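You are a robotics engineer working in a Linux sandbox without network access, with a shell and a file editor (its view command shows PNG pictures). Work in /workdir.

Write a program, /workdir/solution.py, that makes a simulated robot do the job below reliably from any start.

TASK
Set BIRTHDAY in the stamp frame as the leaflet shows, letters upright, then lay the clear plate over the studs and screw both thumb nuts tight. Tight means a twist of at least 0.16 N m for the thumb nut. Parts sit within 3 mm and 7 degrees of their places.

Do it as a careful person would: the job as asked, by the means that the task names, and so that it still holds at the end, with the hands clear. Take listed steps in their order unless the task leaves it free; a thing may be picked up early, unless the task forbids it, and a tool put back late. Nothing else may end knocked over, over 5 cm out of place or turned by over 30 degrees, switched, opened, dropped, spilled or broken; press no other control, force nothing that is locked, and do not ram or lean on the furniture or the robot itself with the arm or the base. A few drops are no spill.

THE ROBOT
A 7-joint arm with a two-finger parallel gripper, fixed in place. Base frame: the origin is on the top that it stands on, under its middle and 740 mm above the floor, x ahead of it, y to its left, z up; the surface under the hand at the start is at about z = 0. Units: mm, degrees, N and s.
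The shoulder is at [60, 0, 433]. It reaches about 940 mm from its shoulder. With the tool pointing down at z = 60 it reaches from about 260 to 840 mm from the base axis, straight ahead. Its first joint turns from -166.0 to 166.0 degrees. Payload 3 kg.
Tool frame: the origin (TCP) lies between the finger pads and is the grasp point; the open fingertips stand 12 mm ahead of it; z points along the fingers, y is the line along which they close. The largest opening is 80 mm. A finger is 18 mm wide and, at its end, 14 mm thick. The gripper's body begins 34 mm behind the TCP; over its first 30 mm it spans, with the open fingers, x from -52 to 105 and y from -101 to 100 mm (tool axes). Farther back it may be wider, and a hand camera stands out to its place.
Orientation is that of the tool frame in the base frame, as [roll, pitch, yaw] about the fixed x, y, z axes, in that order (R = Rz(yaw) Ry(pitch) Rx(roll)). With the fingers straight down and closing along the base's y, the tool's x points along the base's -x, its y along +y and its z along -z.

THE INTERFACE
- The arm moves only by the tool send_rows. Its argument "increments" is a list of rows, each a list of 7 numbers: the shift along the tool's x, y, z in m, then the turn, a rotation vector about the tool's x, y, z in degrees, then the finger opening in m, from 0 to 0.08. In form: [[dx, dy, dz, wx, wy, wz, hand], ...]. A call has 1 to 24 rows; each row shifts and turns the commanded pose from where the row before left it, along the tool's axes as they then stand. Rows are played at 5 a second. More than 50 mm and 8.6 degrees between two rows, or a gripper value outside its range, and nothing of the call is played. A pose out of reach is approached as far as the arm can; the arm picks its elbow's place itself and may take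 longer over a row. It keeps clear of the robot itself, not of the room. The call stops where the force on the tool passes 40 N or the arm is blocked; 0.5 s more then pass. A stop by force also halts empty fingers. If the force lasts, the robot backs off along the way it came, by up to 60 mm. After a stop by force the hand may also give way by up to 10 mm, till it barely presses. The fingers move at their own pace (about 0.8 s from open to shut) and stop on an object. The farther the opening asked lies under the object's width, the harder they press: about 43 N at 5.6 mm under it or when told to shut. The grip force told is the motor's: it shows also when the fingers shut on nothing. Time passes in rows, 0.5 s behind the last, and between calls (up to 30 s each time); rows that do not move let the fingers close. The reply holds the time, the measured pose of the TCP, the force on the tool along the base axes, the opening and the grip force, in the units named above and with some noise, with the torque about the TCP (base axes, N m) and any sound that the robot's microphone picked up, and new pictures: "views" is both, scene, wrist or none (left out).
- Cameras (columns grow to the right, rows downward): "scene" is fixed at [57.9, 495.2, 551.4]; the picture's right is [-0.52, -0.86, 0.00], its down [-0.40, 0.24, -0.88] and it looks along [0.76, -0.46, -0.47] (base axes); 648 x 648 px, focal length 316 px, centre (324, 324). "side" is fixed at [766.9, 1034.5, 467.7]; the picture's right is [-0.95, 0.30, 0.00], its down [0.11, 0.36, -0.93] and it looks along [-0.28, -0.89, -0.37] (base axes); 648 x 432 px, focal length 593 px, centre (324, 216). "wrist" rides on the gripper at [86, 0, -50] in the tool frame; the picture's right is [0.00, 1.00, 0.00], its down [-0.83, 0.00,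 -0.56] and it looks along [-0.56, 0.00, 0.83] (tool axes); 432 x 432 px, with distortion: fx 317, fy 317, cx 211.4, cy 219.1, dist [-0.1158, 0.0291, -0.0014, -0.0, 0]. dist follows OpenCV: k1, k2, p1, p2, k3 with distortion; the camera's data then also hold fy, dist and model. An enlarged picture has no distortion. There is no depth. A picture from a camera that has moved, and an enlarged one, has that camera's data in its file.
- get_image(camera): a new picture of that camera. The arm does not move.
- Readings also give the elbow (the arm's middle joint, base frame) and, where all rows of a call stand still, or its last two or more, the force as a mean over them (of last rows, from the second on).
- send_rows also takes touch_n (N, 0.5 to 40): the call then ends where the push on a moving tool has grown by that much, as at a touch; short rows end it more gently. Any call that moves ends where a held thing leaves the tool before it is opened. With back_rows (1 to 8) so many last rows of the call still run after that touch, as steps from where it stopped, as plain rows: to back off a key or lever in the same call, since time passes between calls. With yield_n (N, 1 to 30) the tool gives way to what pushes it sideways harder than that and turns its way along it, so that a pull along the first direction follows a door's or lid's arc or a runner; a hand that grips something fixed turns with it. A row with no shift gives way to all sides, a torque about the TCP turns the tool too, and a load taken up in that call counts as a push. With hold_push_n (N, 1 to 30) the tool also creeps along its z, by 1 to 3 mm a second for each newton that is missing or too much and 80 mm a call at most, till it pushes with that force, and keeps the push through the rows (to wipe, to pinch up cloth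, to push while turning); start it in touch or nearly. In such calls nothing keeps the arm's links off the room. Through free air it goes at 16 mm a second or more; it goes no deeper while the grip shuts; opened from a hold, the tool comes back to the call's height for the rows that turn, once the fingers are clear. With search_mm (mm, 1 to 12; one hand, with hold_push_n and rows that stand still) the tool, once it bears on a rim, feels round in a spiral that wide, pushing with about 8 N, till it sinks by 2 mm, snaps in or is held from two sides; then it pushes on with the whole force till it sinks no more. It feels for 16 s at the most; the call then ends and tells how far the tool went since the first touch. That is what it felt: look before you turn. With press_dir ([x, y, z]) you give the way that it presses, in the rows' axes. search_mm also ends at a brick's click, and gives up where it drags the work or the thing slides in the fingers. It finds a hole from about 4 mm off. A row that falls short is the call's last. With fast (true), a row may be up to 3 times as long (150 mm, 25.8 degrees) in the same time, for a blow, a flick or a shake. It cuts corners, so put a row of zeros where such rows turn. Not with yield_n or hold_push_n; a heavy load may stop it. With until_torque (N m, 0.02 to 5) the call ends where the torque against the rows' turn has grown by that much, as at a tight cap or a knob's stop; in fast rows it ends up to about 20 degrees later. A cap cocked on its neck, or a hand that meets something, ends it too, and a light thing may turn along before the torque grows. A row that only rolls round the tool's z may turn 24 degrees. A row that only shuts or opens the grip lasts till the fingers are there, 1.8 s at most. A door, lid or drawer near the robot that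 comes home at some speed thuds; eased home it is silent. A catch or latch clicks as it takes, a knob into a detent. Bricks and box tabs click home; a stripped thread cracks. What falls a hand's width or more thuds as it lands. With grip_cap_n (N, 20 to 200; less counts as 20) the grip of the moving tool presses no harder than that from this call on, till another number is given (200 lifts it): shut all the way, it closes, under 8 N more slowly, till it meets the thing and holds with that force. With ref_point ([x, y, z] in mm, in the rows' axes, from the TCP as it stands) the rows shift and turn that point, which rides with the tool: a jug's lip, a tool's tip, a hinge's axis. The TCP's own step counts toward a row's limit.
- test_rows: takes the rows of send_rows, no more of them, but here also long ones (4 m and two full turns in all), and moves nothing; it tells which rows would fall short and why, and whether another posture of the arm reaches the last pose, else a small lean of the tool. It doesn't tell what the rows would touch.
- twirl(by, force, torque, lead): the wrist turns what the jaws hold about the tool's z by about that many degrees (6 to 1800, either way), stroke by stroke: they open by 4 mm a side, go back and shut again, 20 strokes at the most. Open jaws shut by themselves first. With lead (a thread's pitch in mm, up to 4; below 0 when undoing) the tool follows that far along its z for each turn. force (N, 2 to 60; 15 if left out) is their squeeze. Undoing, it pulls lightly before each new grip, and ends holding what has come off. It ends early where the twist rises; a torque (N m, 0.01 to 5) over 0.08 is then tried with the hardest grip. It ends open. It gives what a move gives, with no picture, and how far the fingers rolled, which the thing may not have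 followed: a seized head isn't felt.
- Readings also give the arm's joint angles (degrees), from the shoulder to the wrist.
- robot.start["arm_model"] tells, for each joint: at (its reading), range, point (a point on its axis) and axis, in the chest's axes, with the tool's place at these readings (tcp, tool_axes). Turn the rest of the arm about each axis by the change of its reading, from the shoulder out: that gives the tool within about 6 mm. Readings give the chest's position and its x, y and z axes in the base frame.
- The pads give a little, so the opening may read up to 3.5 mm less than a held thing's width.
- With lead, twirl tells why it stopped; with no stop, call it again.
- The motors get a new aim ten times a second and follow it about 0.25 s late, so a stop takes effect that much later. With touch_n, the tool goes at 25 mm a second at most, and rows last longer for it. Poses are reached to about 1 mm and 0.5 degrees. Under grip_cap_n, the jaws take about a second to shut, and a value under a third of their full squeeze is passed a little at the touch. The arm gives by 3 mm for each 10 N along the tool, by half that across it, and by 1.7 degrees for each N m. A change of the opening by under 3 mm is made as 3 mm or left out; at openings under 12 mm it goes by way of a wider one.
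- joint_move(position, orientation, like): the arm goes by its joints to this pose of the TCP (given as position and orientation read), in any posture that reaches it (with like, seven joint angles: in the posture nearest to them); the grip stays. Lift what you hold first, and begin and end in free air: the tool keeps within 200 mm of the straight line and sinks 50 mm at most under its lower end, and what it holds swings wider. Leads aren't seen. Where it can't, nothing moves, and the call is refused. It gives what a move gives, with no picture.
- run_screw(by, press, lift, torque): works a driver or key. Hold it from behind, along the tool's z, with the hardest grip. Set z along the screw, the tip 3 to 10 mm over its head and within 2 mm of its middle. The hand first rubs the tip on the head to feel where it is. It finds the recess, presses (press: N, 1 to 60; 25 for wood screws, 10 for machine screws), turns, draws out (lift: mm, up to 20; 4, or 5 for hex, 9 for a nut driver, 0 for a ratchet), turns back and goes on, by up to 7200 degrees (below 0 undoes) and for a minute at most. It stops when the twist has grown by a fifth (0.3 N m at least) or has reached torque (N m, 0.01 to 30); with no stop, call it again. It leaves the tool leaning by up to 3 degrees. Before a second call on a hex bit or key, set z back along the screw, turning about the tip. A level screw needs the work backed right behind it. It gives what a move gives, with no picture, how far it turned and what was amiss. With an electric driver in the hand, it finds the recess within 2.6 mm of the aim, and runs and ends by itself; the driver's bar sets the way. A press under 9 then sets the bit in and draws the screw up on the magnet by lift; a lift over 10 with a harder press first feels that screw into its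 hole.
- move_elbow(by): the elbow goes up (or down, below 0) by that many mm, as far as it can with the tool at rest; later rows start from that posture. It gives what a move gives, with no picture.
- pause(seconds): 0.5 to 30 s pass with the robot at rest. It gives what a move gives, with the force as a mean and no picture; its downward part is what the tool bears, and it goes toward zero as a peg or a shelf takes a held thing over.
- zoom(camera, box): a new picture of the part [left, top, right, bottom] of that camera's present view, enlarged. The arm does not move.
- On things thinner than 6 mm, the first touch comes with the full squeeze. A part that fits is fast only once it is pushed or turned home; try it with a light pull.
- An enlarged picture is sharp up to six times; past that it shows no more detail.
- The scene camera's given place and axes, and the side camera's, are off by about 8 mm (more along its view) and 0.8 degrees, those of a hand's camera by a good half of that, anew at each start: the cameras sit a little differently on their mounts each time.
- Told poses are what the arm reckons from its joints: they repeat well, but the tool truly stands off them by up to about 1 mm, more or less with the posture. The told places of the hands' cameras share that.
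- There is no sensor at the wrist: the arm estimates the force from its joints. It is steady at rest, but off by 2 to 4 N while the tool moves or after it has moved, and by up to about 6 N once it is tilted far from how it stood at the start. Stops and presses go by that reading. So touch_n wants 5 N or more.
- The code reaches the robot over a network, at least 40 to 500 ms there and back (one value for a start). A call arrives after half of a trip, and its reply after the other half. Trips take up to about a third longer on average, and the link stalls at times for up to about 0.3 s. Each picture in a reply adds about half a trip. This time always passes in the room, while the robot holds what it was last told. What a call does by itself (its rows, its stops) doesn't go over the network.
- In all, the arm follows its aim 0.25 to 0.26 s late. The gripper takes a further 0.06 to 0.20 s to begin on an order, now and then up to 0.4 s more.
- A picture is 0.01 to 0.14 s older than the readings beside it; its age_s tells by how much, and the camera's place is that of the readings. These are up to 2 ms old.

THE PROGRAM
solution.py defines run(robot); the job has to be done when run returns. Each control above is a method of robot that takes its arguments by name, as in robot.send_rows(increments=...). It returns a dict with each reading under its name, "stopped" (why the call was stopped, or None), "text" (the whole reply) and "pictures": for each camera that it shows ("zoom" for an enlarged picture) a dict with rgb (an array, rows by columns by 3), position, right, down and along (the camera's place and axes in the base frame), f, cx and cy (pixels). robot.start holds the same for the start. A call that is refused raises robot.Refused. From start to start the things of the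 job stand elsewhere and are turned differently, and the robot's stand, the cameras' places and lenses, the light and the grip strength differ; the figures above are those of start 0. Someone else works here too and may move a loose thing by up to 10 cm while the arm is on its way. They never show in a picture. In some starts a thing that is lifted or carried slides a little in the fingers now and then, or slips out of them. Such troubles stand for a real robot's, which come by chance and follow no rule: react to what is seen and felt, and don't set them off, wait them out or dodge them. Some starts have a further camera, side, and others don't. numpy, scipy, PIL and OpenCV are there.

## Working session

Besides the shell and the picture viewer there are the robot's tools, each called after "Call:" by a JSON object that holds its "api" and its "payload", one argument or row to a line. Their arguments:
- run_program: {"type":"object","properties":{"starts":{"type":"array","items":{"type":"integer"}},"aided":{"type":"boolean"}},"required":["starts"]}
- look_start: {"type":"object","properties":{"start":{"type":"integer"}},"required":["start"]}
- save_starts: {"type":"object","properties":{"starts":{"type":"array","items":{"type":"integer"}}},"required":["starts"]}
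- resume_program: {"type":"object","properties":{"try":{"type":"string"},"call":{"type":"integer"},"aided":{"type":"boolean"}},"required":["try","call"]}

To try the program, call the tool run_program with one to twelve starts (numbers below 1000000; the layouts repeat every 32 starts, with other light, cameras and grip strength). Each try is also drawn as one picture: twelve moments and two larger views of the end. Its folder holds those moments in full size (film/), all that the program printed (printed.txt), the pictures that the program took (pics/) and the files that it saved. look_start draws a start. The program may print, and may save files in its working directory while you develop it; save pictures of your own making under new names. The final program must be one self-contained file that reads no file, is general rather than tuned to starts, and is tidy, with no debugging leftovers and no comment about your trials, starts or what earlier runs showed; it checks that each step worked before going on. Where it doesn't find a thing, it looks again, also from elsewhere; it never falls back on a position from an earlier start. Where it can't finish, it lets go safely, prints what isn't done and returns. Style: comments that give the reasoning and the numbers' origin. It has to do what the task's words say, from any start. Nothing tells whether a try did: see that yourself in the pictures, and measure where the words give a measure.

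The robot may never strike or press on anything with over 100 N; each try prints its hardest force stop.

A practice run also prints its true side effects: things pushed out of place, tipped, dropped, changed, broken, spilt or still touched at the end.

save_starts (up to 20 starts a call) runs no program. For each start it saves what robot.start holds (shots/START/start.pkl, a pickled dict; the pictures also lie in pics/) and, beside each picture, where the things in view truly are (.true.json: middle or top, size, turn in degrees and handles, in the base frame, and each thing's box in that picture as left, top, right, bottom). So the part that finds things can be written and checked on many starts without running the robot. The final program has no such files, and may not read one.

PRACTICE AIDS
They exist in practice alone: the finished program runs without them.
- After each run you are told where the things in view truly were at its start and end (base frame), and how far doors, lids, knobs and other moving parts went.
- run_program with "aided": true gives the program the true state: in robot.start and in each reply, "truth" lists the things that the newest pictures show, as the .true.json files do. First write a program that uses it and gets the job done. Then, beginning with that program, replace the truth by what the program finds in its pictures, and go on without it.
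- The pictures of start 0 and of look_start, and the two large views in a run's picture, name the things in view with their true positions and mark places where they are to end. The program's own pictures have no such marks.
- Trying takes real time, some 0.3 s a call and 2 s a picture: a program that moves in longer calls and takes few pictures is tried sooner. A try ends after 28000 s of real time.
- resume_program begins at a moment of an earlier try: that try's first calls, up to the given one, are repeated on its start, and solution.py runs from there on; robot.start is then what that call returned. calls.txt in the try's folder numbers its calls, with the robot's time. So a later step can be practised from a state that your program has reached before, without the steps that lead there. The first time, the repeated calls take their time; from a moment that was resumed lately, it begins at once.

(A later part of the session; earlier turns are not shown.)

View /workdir/pics/pl5.png

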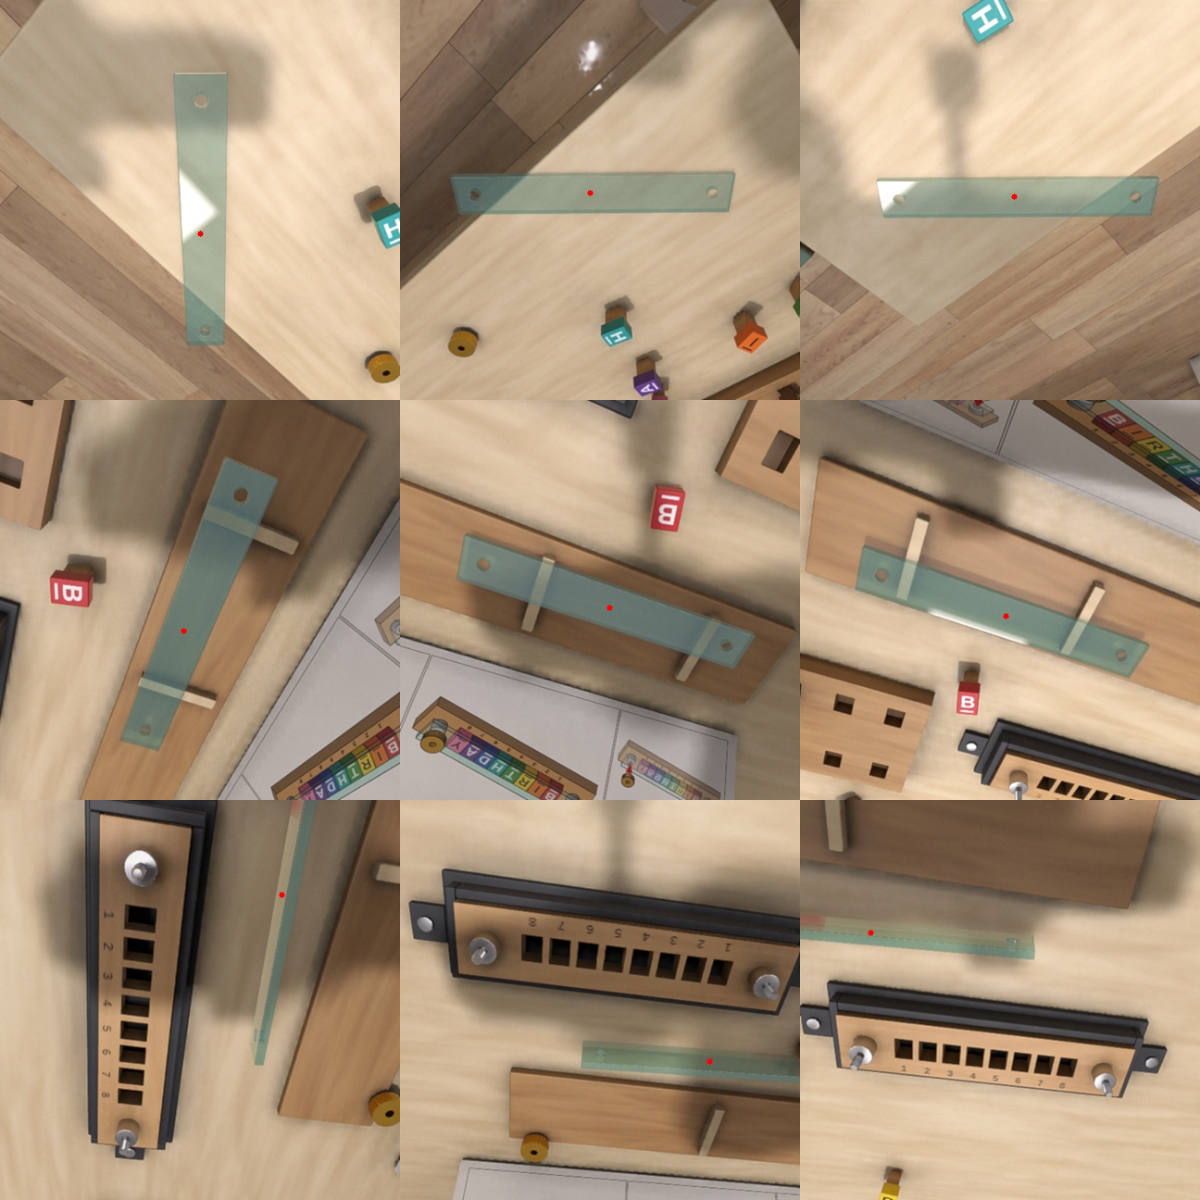

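```bash
cd /workdir; ls; wc -l src/*.py
```

```text
__pycache__
build.sh
chk.py
dv.py
fit1.py
fit2.py
he0.npy
lg.sh
lib.py
mkres.sh
mont.py
pics
resume.txt
runs
shots
solution.py
src
src_bak_0100
src_bak_034
src_bak_036
src_bak_2300
start0
tab.py
tab.txt
tr.py
truth.py
   269 src/a_base.py
   299 src/b_arm.py
   172 src/c_frame.py
   286 src/d_parts.py
    55 src/dev.py
   190 src/e_room.py
   269 src/f_kinds.py
    69 src/g_start.py
   323 src/h_bench.py
   182 src/i_plan.py
   185 src/j_handle.py
   289 src/k_steps.py
    56 src/l_turn.py
    80 src/m_run.py
     3 src/x_all.py
    52 src/x_drop.py
     9 src/x_p1.py
    10 src/x_s2.py
    29 src/x_stress.py
    34 src/x_survey.py
     9 src/x_t.py
  2870 total
```

```bash
cd /workdir; cat src/a_base.py src/b_arm.py
```

```text
"""Sets BIRTHDAY in the stamp frame, lays the clear plate over the studs and tightens both nuts."""
import collections
import functools
import itertools

import cv2
import numpy as np
from scipy.ndimage import map_coordinates
from scipy.optimize import least_squares
from scipy.spatial import KDTree
from scipy.spatial.transform import Rotation

# Lengths are in mm and angles in degrees. A pose is a 4 x 4 matrix.

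# ---------------------------------------------------------------- the kit
# Sizes are measured on the parts. The frame's axes: x along the row from socket 1 to 8, y away
# from the printed numbers, origin in the middle of its top face.
FRAME_SIZE = (210.0, 44.0, 16.5)
FRAME_TOP = 28.5                    # above the table, when it sits in its holder
HOLDER_RIM, POCKET_DEPTH = 22.0, 10.0
SOCKET_SIZE = (13.0, 17.0)
SOCKET_X = (np.arange(8) - 3.5) * 17.0
STUD_X = 86.5
# Heights above the frame's top: of its collars and studs, and of the tops of the mounted parts.
COLLAR_TOP, STUD_TOP = 12.2, 26.7
PEG_TOP, PLATE_TOP, NUT_TOP = 12.5, COLLAR_TOP + 6, COLLAR_TOP + 20
PEG_HEIGHT = 33.0

UP = np.array([0.0, 0.0, 1.0])
# Sets of motions that a fit may change: shifts along x, y, z are 0 to 2, turns about them 3 to 5.
ALL, LEVEL, UPRIGHT = [0, 1, 2, 3, 4, 5], [0, 1, 5], [0, 1, 2, 5]


class Trouble(Exception):
    """A step didn't work; the message tells what was seen or felt."""


# ---------------------------------------------------------------- poses
def pose(at=(0, 0, 0), turn=None):
    T = np.eye(4)
    T[:3, 3] = at
    if turn is not None:
        T[:3, :3] = turn
    return T


def rotvec(vector):
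    return cv2.Rodrigues(np.radians(np.array(vector, float)))[0]


def rot(axis, angle):
    return rotvec(np.eye(3)['xyz'.index(axis)] * angle)


def turn_between(A, B):
    """The rotation vector from A to B, in A's axes."""
    return Rotation.from_matrix(A[:3, :3].T @ B[:3, :3]).as_rotvec(degrees=True)


def flat(x, y, z, yaw):
    return pose((x, y, z), rot('z', yaw))


def yaw_of(T):
    return np.degrees(np.arctan2(T[1, 0], T[0, 0]))


def shifted(T, by):
    return pose(T[:3, 3] + by, T[:3, :3])


def at_height(T, z):
    return pose((*T[:2, 3], z), T[:3, :3])


def tilt_of(T):
    """The angle between a pose's z and the vertical, up or down."""
    return np.degrees(np.arccos(min(abs(T[2, 2]), 1.0)))


def apply(T, points):
    return np.asarray(points, float) @ T[:3, :3].T + T[:3, 3]


inv = np.linalg.inv
norm = np.linalg.norm


def unit(v):
    return v / np.maximum(norm(v, axis=-1, keepdims=True), 1e-9)


def wrap(angle, low=-180.0):
    return (angle - low) % 360.0 + low


def corners(low, high):
    return np.array(list(itertools.product(*zip(low, high))), float)


# ---------------------------------------------------------------- pictures
class View:
    """A picture and its camera. `mount` corrects the camera's told pose, in its own axes."""

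    def __init__(self, picture, mount=None):
        self.rgb = np.ascontiguousarray(picture['rgb'])
        axes = np.column_stack([picture[k] for k in ('right', 'down', 'along')])
        self.told = pose(picture['position'], Rotation.from_matrix(axes).as_matrix())
        self.T = self.told if mount is None else self.told @ mount
        self.f = picture['f']
        # The told centre counts from a pixel's corner; arrays count from its middle.
        self.centre = np.array([picture['cx'], picture['cy']]) - 0.5
        self.k1, self.k2 = picture.get('dist', (0, 0))[:2]
        self.size = np.array(self.rgb.shape[1::-1])
        self.hidden = np.zeros(self.rgb.shape[:2], np.uint8)   # where the fingers are
        self.gain = np.ones(3)                                 # takes out the colour cast

    @property
    def eye(self):
        return self.T[:3, 3]

    def colours(self):
        """The picture without its colour cast and grain."""
        return cv2.GaussianBlur((self.rgb * self.gain).astype(np.float32), (0, 0), 0.8) + 1

    def project(self, points, T=None):
        T = self.T if T is None else T
        q = (np.asarray(points, float) - T[:3, 3]) @ T[:3, :3]
        xy = q[..., :2] / np.maximum(q[..., 2:], 1.0)
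        if self.k1:
            r2 = np.minimum((xy ** 2).sum(-1, keepdims=True), 2.0)
            xy = xy * (1 + self.k1 * r2 + self.k2 * r2 ** 2)
        return xy * self.f + self.centre

    def rays(self, pixels):
        seen = xy = (np.asarray(pixels, float) - self.centre) / self.f
        for _ in range(8 if self.k1 else 0):
            r2 = (xy ** 2).sum(-1, keepdims=True)
            xy = seen / (1 + self.k1 * r2 + self.k2 * r2 ** 2)
        return np.concatenate([xy, np.ones_like(xy[..., :1])], -1) @ self.T[:3, :3].T

    def on_level(self, pixels, z):
        ray = self.rays(pixels)
        return self.eye + ray * (z - self.eye[2]) / np.minimum(ray[..., 2:], -1e-3)

    def scale(self, point):
        """Pixels per mm at that point."""
        return self.f / max((point - self.eye) @ self.T[:3, 2], 1.0)

    def shows(self, pixels, border=2):
        inside = ((pixels >= border) & (pixels <= self.size - 1 - border)).all(-1)
        at = np.clip(np.round(pixels), 0, self.size - 1).astype(int)
        return inside & (self.hidden[at[..., 1], at[..., 0]] == 0)

    def box_round(self, points, margin, T=None):
        """The square to enlarge for these points and `margin` mm round them, or None."""
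        T = self.T if T is None else T
        points = np.atleast_2d(points)
        pixels = self.project(points, T)
        spare = margin * self.f / max(np.mean((points - T[:3, 3]) @ T[:3, 2]), 30)
        low, high = (np.clip(p, 0, self.size) for p in (pixels.min(0) - spare, pixels.max(0) + spare))
        if (high - low).min() < 8:
            return None
        # An enlargement is sharp up to six times.
        half = np.clip((high - low).max(), self.size.max() / 6, self.size.min()) / 2
        middle = np.clip((low + high) / 2, half, self.size - half)
        return [int(round(v)) for v in (*(middle - half), *(middle + half))]

    def outline(self, points):
        """Mask of the convex body with these corners."""
        mask = np.zeros_like(self.hidden)
        pixels = np.clip(self.project(points), -5000, 5000)
        cv2.fillConvexPoly(mask, cv2.convexHull(np.round(pixels * 8).astype(np.int32)), 1, shift=3)
        return mask

    def flatten(self, T, half, step, image=None):
        """The plane z = 0 of T as a map, rows along its y and columns along its x, with the
        mask of what the picture shows of it."""
        image = self.rgb if image is None else image
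        x, y = (np.arange(-round(h / step), round(h / step) + 1) * step for h in half)
        grid = np.stack(np.broadcast_arrays(x[None, :], y[:, None], 0.0), -1)
        pixels = self.project(apply(T, grid)).astype(np.float32)
        blur = 0.4 * step * self.scale(T[:3, 3])
        if 0.6 < blur < 6:
            image = cv2.GaussianBlur(image, (0, 0), blur)
        return (cv2.remap(image, pixels, None, cv2.INTER_LINEAR, borderMode=cv2.BORDER_REPLICATE),
                self.shows(pixels, 0))


def edge_offsets(view, image, points, tangents, outward, reach, signed):
    """Looks across model edges, `reach` mm either way, for the sharpest step in `image`.

    With `signed`, only steps that get brighter going outward count. Returns which points found
    one, where it lies, the pixel normals and the slopes as a share of the brightness there."""
    at = view.project(points)
    along = unit(view.project(points + 0.1 * tangents) - at)
    normal = along[:, ::-1] * (1, -1)
    normal *= np.where(((view.project(points + 0.1 * outward) - at) * normal).sum(1) < 0, -1, 1)[:, None]
    span = max(2.5, reach * view.scale(points.mean(0)))
    steps = np.arange(-np.ceil(span * 2) - 2, np.ceil(span * 2) + 3) / 2
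    line = at[:, None] + steps[None, :, None] * normal[:, None]
    # Five parallel lines are averaged against the grain of the picture.
    wide = (line[None] + np.arange(-2, 3)[:, None, None, None] * along[None, :, None]).astype(np.float32)
    values = np.mean([cv2.remap(image, w, None, cv2.INTER_LINEAR, borderMode=cv2.BORDER_REPLICATE)
                      for w in wide], 0).reshape(len(at), len(steps), -1)
    slope = np.gradient(cv2.GaussianBlur(values, (7, 1), 1.4).reshape(values.shape), axis=1) * 2
    slope = slope[..., 0] if signed else norm(slope, axis=2)
    # Of two like steps the nearer one wins.
    best = (slope * (1 - 0.4 * (steps / steps[-1]) ** 2))[:, 2:-2].argmax(1) + 2
    rows = np.arange(len(at))
    for _ in range(2):
        best = np.clip(best + np.sign(slope[rows, best + 1] - slope[rows, best - 1]).astype(int)
                       * (np.maximum(slope[rows, best + 1], slope[rows, best - 1]) > slope[rows, best]),
                       1, len(steps) - 2)
    before, peak, after = (slope[rows, best + k] for k in (-1, 0, 1))
    shift = steps[best] + np.clip(0.25 * (after - before) / np.maximum(2 * peak - before - after, 1e-6), -0.5, 0.5)
    found = at + shift[:, None] * normal
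    ok = (peak >= np.maximum(before, after)) & (peak > 0) & view.shows(at, 4) & view.shows(found, 4)
    return ok, found, normal, peak / (values[rows, best].mean(1) + 12)


def placed_edges(T, edges):
    return apply(T, edges[:, 0]), edges[:, 1] @ T[:3, :3].T, edges[:, 2] @ T[:3, :3].T


def moved(T, x):
    """The pose after a shift x[:3] and a turn x[3:], both along its own axes."""
    return T @ pose(x[:3], rotvec(x[3:]))


def fit_views(sights, T, free, reaches, signed=False, faint=0.015):
    """Moves a model until its edges lie on steps in the pictures.

    A sight is a view, its image and the edges that it shows, as rows of point, tangent and outward
    normal. `free` lists which of the six motions of moved() may change. Returns the pose and the
    share of the shown edges that were met."""
    met = 0.0
    for reach in reaches:
        steps, shown = [], 0
        for view, image, edges in sights:
            points, tangents, outward = placed_edges(T, edges)
            ok, found, normal, strength = edge_offsets(view, image, points, tangents, outward, reach, signed)
            ok &= strength > faint
            shown += view.shows(view.project(points), 4).sum()
            if ok.sum() >= 12:
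                steps.append((view, edges[ok, 0], found[ok], normal[ok], view.scale(points[ok].mean(0))))
        if not steps:
            return T, 0.0

        def misses(values):
            tried = moved(T, np.eye(6)[:, free] @ values)
            # The faint pull towards the guess settles motions that the edges leave open.
            return np.concatenate([((view.project(apply(tried, points)) - found) * normal).sum(1) / scale
                                   for view, points, found, normal, scale in steps] + [0.01 * values])

        fit = least_squares(misses, np.zeros(len(free)), loss='cauchy', f_scale=0.3 * reach, max_nfev=12)
        T = moved(T, np.eye(6)[:, free] @ fit.x)
        # An edge is met within 0.35 mm or a pixel; several views agree to some 0.6 mm only.
        met = (abs(fit.fun[:-len(free)]) < max(0.35 if len(sights) == 1 else 0.6, 1 / steps[0][-1])).sum() / shown
    return T, met


def fit_edges(view, image, T, edges, *arguments, **options):
    return fit_views([(view, image, edges)], T, *arguments, **options)


def red_image(view):
    """The red channel, in which wood is brightest against holes, ink and the black holder."""
    return view.rgb[..., 0].astype(np.float32)


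# ---------------------------------------------------------------- the arm
SHOULDER = np.array([60.0, 0.0, 433.0])
ARM_SPAN = (232.0, 712.0)   # shoulder to wrist: 223 folded and 719 stretched, less a reserve
UPPER_ARM, FOREARM = 326.6, 392.8
WRIST_BACK, WRIST_ASIDE = 207.0, 88.0   # the wrist's place from the TCP, by the arm model
ROLL_RANGE = (-200.0, 110.0)            # the last joint's range, less 9 degrees a side
CAMERA = np.array([86.0, 0.0, -50.0])   # in the tool's axes
DOWN = np.diag([-1.0, 1.0, -1.0])       # fingers down, camera towards the base's -x
OUT_OF_REACH = 'a pose was out of reach'


def azimuth(point):
    return np.degrees(np.arctan2(point[1] - SHOULDER[1], point[0] - SHOULDER[0]))


def radius(point):
    return norm(point[:2] - SHOULDER[:2])


def polar(r, angle, z):
    return np.array([*(SHOULDER[:2] + r * rot('z', angle)[:2, 0]), z])


def within(point, near, far):
    """The point, moved towards or away from the first joint's axis into that ring."""
    return polar(np.clip(radius(point), near, far), azimuth(point), point[2])


def hand(yaw, pitch=0.0):
    """The tool's axes: the camera looks towards `yaw`; `pitch` swings the fingers to its side."""
    return rot('z', yaw) @ DOWN @ rot('y', pitch)


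def lean_and_roll(T):
    """Splits the tool's axes into a lean from the vertical and about the last joint's angle."""
    axis = np.cross(-UP, T[:3, 2])
    lean = unit(axis) * np.degrees(np.arctan2(norm(axis), -T[2, 2]))
    yaw = yaw_of(rotvec(-lean) @ T[:3, :3] @ DOWN)
    # The gap in the joint's range lies round 135 degrees.
    return lean, wrap(azimuth(T[:3, 3]) - yaw, -225.0)


def wrist_of(T):
    """Where the wrist is when it stands aside towards the shoulder, as in a long reach."""
    axis = T[:3, 2]
    back = T[:3, 3] - WRIST_BACK * axis
    # Close to the base the offset still points at the first joint's axis, not up.
    aim = np.array([*SHOULDER[:2], back[2] + 0.25 * (SHOULDER[2] - back[2])]) - back
    return back + WRIST_ASIDE * unit(aim - (aim @ axis) * axis)


def nominal_joints(T):
    """About the joint angles for this pose with the elbow at its top."""
    wrist = wrist_of(T)
    span = np.clip(norm(wrist - SHOULDER), 100, 719)

    def corner(a, b, opposite):
        return np.degrees(np.arccos((a * a + b * b - opposite * opposite) / (2 * a * b)))

    # The elbow stands 82.5 mm aside, so the links' lines are 14.6 and 12.1 degrees off their axes.
    shoulder = np.degrees(np.arctan2(radius(wrist), wrist[2] - SHOULDER[2])) - corner(UPPER_ARM, span, FOREARM) - 14.6
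    elbow = 206.7 - corner(UPPER_ARM, FOREARM, span)
    outward = np.degrees(np.arctan2(T[:3, 2] @ rot('z', azimuth(wrist))[:, 0], -T[2, 2]))
    return [azimuth(wrist), shoulder, 0.0, elbow, 0.0, 180 - outward - shoulder - elbow, lean_and_roll(T)[1]]


def reserve(T):
    """How many mm the arm is from being fully stretched or folded, or from its own column. A degree
    to the stop of the wrist's bend (-33 degrees, less a reserve) counts as 3 mm."""
    span = norm(wrist_of(T) - SHOULDER)
    if span > 450:
        return ARM_SPAN[1] - span
    # The robot keeps the fingers 180 mm, the camera 160 and the hand's ends 105 from the column's axis.
    near = [radius(p) for p in apply(T, [(0, 0, 0), CAMERA, (0, -101, -35), (0, 101, -35)])] - np.array([180, 165, 110, 110])
    return min(span - ARM_SPAN[0], 3 * (nominal_joints(T)[5] + 28), *near)


def line(A, B, step, angle=6.0):
    """Poses on the straight way from A to B, at most `step` mm and `angle` degrees apart."""
    turn, way = turn_between(A, B), B[:3, 3] - A[:3, 3]
    n = int(max(1, np.ceil(norm(way) / step), np.ceil(norm(turn) / angle)))
    return [pose(A[:3, 3] + way * k / n, A[:3, :3] @ rotvec(turn * k / n)) for k in range(1, n + 1)]


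def reachable(T, spare=0.0):
    """The pose, moved along the radius as little as it takes to bring it within reach."""
    for _ in range(40):
        if reserve(T) >= spare:
            break
        at = T[:3, 3]
        T = pose(polar(radius(at) + (-6 if radius(at) > 500 else 6), azimuth(at), at[2]), T[:3, :3])
    return T


def sweep(A, B):
    """Poses from A to B: on the straight line, but round the base, within reach, and with the
    last joint kept off the gap in its range."""
    def coordinates(T):
        lean, roll = lean_and_roll(T)
        return np.array([*T[:3, 3], roll, *(rot('z', -azimuth(T[:3, 3])) @ lean)])

    a, b = coordinates(A), coordinates(B)
    length = norm((b - a)[:2])
    t = np.linspace(0, 1, 101)
    c = a + (b - a) * t[:, None]
    # The hand is 100 mm wide a side, and the stand reaches 80 mm beyond the first joint's axis.
    least = np.minimum(300, np.minimum(radius(a) + 0.6 * length * t, radius(b) + 0.6 * length * (1 - t)))
    angle = np.array([azimuth(p) for p in c])
    at = np.array([polar(max(radius(p), r), q, p[2]) for p, r, q in zip(c, least, angle)])
    if abs(angle[-1] - angle[0]) > 120:
        angle = np.linspace(angle[0], angle[-1], len(t))
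        at = np.array([polar(radius(p), q, p[2]) for p, q in zip(at, angle)])
    # A row may hold 50 mm and 8.6 degrees.
    turn = abs(np.diff(angle - c[:, 3])) + norm(np.diff(c[:, 4:], axis=0), axis=1) \
        + abs(np.diff(angle)) * np.radians(norm(c[1:, 4:], axis=1))
    cost = np.r_[0, np.cumsum(np.maximum(norm(np.diff(at, axis=0), axis=1) / 44, turn / 8) + 1e-6)]
    # Start and end are eased; the middle is then 1.2 times as fast as the mean.
    n = int(np.ceil(1.2 * cost[-1]))
    k = np.arange(1, n) / n
    table = np.column_stack([at, angle, c[:, 3:]])
    poses = []
    for done in cost[-1] * (k - 0.2 * np.sin(2 * np.pi * k) / (2 * np.pi)):
        row = [np.interp(done, cost, column) for column in table.T]
        poses.append(reachable(pose(row[:3], rotvec(rot('z', row[3]) @ row[5:]) @ hand(row[3] - row[4]))))
    return poses + [B]


def finger_corners(gap, side, grow=0.0):
    """One finger as two convex bodies in the tool's axes: its tip, and the shank that spreads."""
    y = gap / 2
    tip = corners((-9 - grow, y - grow, -7), (9 + grow, y + 14 + grow, 12 + grow))
    shank = np.vstack([corners((-9 - grow, y + 5 - grow, -5), (9 + grow, y + 14 + grow, -5)),
                       corners((-11 - grow, y + 8 - grow, -37), (11 + grow, y + 26 + grow, -22))])
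    return [body * (1, side, 1) for body in (tip, shank)]


class Arm:
    """Sends rows, keeps track of the commanded pose, and takes the hand camera's pictures."""

    def __init__(self, robot):
        self.robot = robot
        self.mount = np.eye(4)
        self.gain = np.ones(3)
        self.opening = 80.0
        self.note(robot.start)
        self.aim = self.T
        self.blank = View(robot.start['pictures']['wrist'])
        self.camera = pose(CAMERA, (inv(self.T) @ self.blank.told)[:3, :3])     # as told, in the tool's axes

    def note(self, reply):
        self.reply = reply
        self.T = pose(reply['position'], Rotation.from_euler('xyz', reply['orientation'], degrees=True).as_matrix())
        self.gap = reply['finger_gap']
        self.stop = reply['stopped']
        self.settled = False

    def rows(self, poses):
        """The rows to these poses, and the pose they end at. The robot rounds a row to 0.1 mm and
        0.01 degrees, so each row makes up for the rounding of those before it."""
        rows, last = [], self.aim
        for T in poses:
            shift, turn = np.round((inv(last) @ T)[:3, 3], 1), np.round(turn_between(last, T), 2)
            rows.append([float(v) for v in (*shift / 1000, *turn, self.opening / 1000)])
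            last = moved(last, np.r_[shift, turn])
        return rows, last

    def play(self, poses, opening=None, **options):
        """Goes through the poses. Returns False where the robot stopped on the way."""
        if opening is not None:
            self.opening = float(np.clip(opening, 0, 80))
        limits = np.array([49.0, 8.5]) * (3 if options.get('fast') else 1)
        poses = [T for A, B in zip([self.aim] + poses, poses) for T in line(A, B, *limits)]
        calls = int(np.ceil(len(poses) / 24))
        for part in np.array_split(np.arange(len(poses)), calls):
            rows, self.aim = self.rows([poses[i] for i in part])
            self.note(self.robot.send_rows(increments=rows, **options))
            if not self.stop and any(key.startswith('out of reach') for key in self.reply):
                self.stop = OUT_OF_REACH
            if self.stop:
                self.aim = self.T
                return False
        return True

    def straight(self, T, step=20.0, rest=0, **options):
        return self.play(line(self.aim, T, step) + [T] * rest, **options)

    def follow(self, poses, opening=None):
        """A long way through free air."""
        for part in np.array_split(np.arange(len(poses)), int(np.ceil(len(poses) / 24))):
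            if not self.play([poses[i] for i in part], opening):
                return False
            self.straighten()
        return True

    def swing(self, T, rest=1):
        return self.follow(sweep(self.aim, T) + [T] * rest)

    def rise(self, by, **options):
        return self.straight(shifted(self.aim, by * UP), 15, **options)

    def trim(self, T, tolerance=0.2):
        """Goes to the pose and takes out the millimetre or so that the joints' friction leaves."""
        if not self.straight(T, 10, 1):
            return False
        for _ in range(3):
            miss = T[:3, 3] - self.T[:3, 3]
            if norm(miss) < tolerance and norm(turn_between(T, self.T)) < 2 * tolerance:
                break
            if norm(miss) > 4:
                self.stop = 'it stays %.0f mm off its aim' % norm(miss)
                self.aim = self.T
                return False
            aim = pose(self.aim[:3, 3] + 0.8 * miss, self.aim[:3, :3] @ rotvec(0.8 * turn_between(self.T, T)))
            if not self.play([aim, aim]):
                return False
        return True

    def feel_down(self, depth, touch=7.0, slow=()):
        """Goes down till the hand or its load touches. Between the two depths `slow` it creeps,
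        since a stop takes effect 0.25 s late. Returns how far it went."""
        start, done, poses = self.T[2, 3], 0.0, []
        while done < depth:
            done = min(depth, done + (1.2 if slow and slow[0] - 3 < done < slow[1] else 4.0))
            poses.append(shifted(self.aim, -done * UP))
        self.play(poses, touch_n=touch)
        return start - self.T[2, 3]

    def straighten(self):
        """Turns of the hand drag the elbow sideways, till joints end at their stops."""
        if abs(self.reply['joint angles'][2]) > 38:
            self.note(self.robot.move_elbow(by=80))

    @property
    def twisted(self):
        """Where the wrist is about straight, rolls of the hand go into the forearm and stay there."""
        angles = self.reply['joint angles']
        return abs(angles[2]) > 80 or abs(angles[4]) > (80 if tilt_of(self.T) < 10 else 125)

    def untwist(self, T):
        """Goes to the pose in the plain posture. The hand may swing 200 mm aside and 50 mm down."""
        angles = Rotation.from_matrix(T[:3, :3]).as_euler('xyz', degrees=True)
        try:
            self.note(self.robot.joint_move(position=T[:3, 3].tolist(), orientation=angles.tolist(),
                                            like=[float(q) for q in nominal_joints(T)]))
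            self.aim = self.T
        except self.robot.Refused:
            pass    # the present posture may serve, too

    def grip(self, opening, **options):
        return self.play([self.aim], opening, **options)

    def settle(self):
        if not self.settled:
            self.note(self.robot.pause(seconds=0.5))
            self.settled = True

    def seen(self, picture):
        """A picture's told place and the tool's differ by about 1 mm. The hand is steered by the
        tool's, so the camera's is reckoned from that."""
        view = View(picture)
        view.told[:3, 3] = self.T[:3, 3] + view.told[:3, :3] @ self.camera[:3, :3].T @ self.camera[:3, 3]
        view.T = view.told @ self.mount
        view.gain = self.gain
        for side in (-1, 1):
            for body in finger_corners(self.gap, side, 0.7 if self.calibrated else 5.0):
                view.hidden |= view.outline(apply(self.T, body))
        return view

    @property
    def calibrated(self):
        return not np.array_equal(self.mount, np.eye(4))

    def picture(self):
        self.settle()
        return self.seen(self.robot.get_image(camera='wrist')['pictures']['wrist'])

    def zoom(self, points, margin):
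        """An enlarged picture of these points and `margin` mm round them, or None."""
        self.settle()
        box = self.blank.box_round(points, margin, self.T @ self.camera @ self.mount)
        return box and self.seen(self.robot.zoom(camera='wrist', box=box)['pictures']['zoom'])


def looking_at(point, axes, distance, slant):
    """The tool pose from which the camera sees the point `slant` degrees off the fingers' way."""
    return pose(point - axes @ (CAMERA + distance * rot('y', -slant)[:, 2]), axes)


def vantage(point, roll, distance, slant, low=90.0):
    """A pose to look at the point from, leaning only as far as the reach asks for."""
    angle = azimuth(point)
    for lean in (0, 10, 20, 30) if radius(point) > 500 else (0, -10, -20):
        T = looking_at(point, rotvec(rot('z', angle)[:, 1] * -lean) @ hand(angle - roll), distance, slant)
        T[2, 3] = max(T[2, 3], low)
        if reserve(T) >= 25:
            break
    return reachable(T, 25)
```

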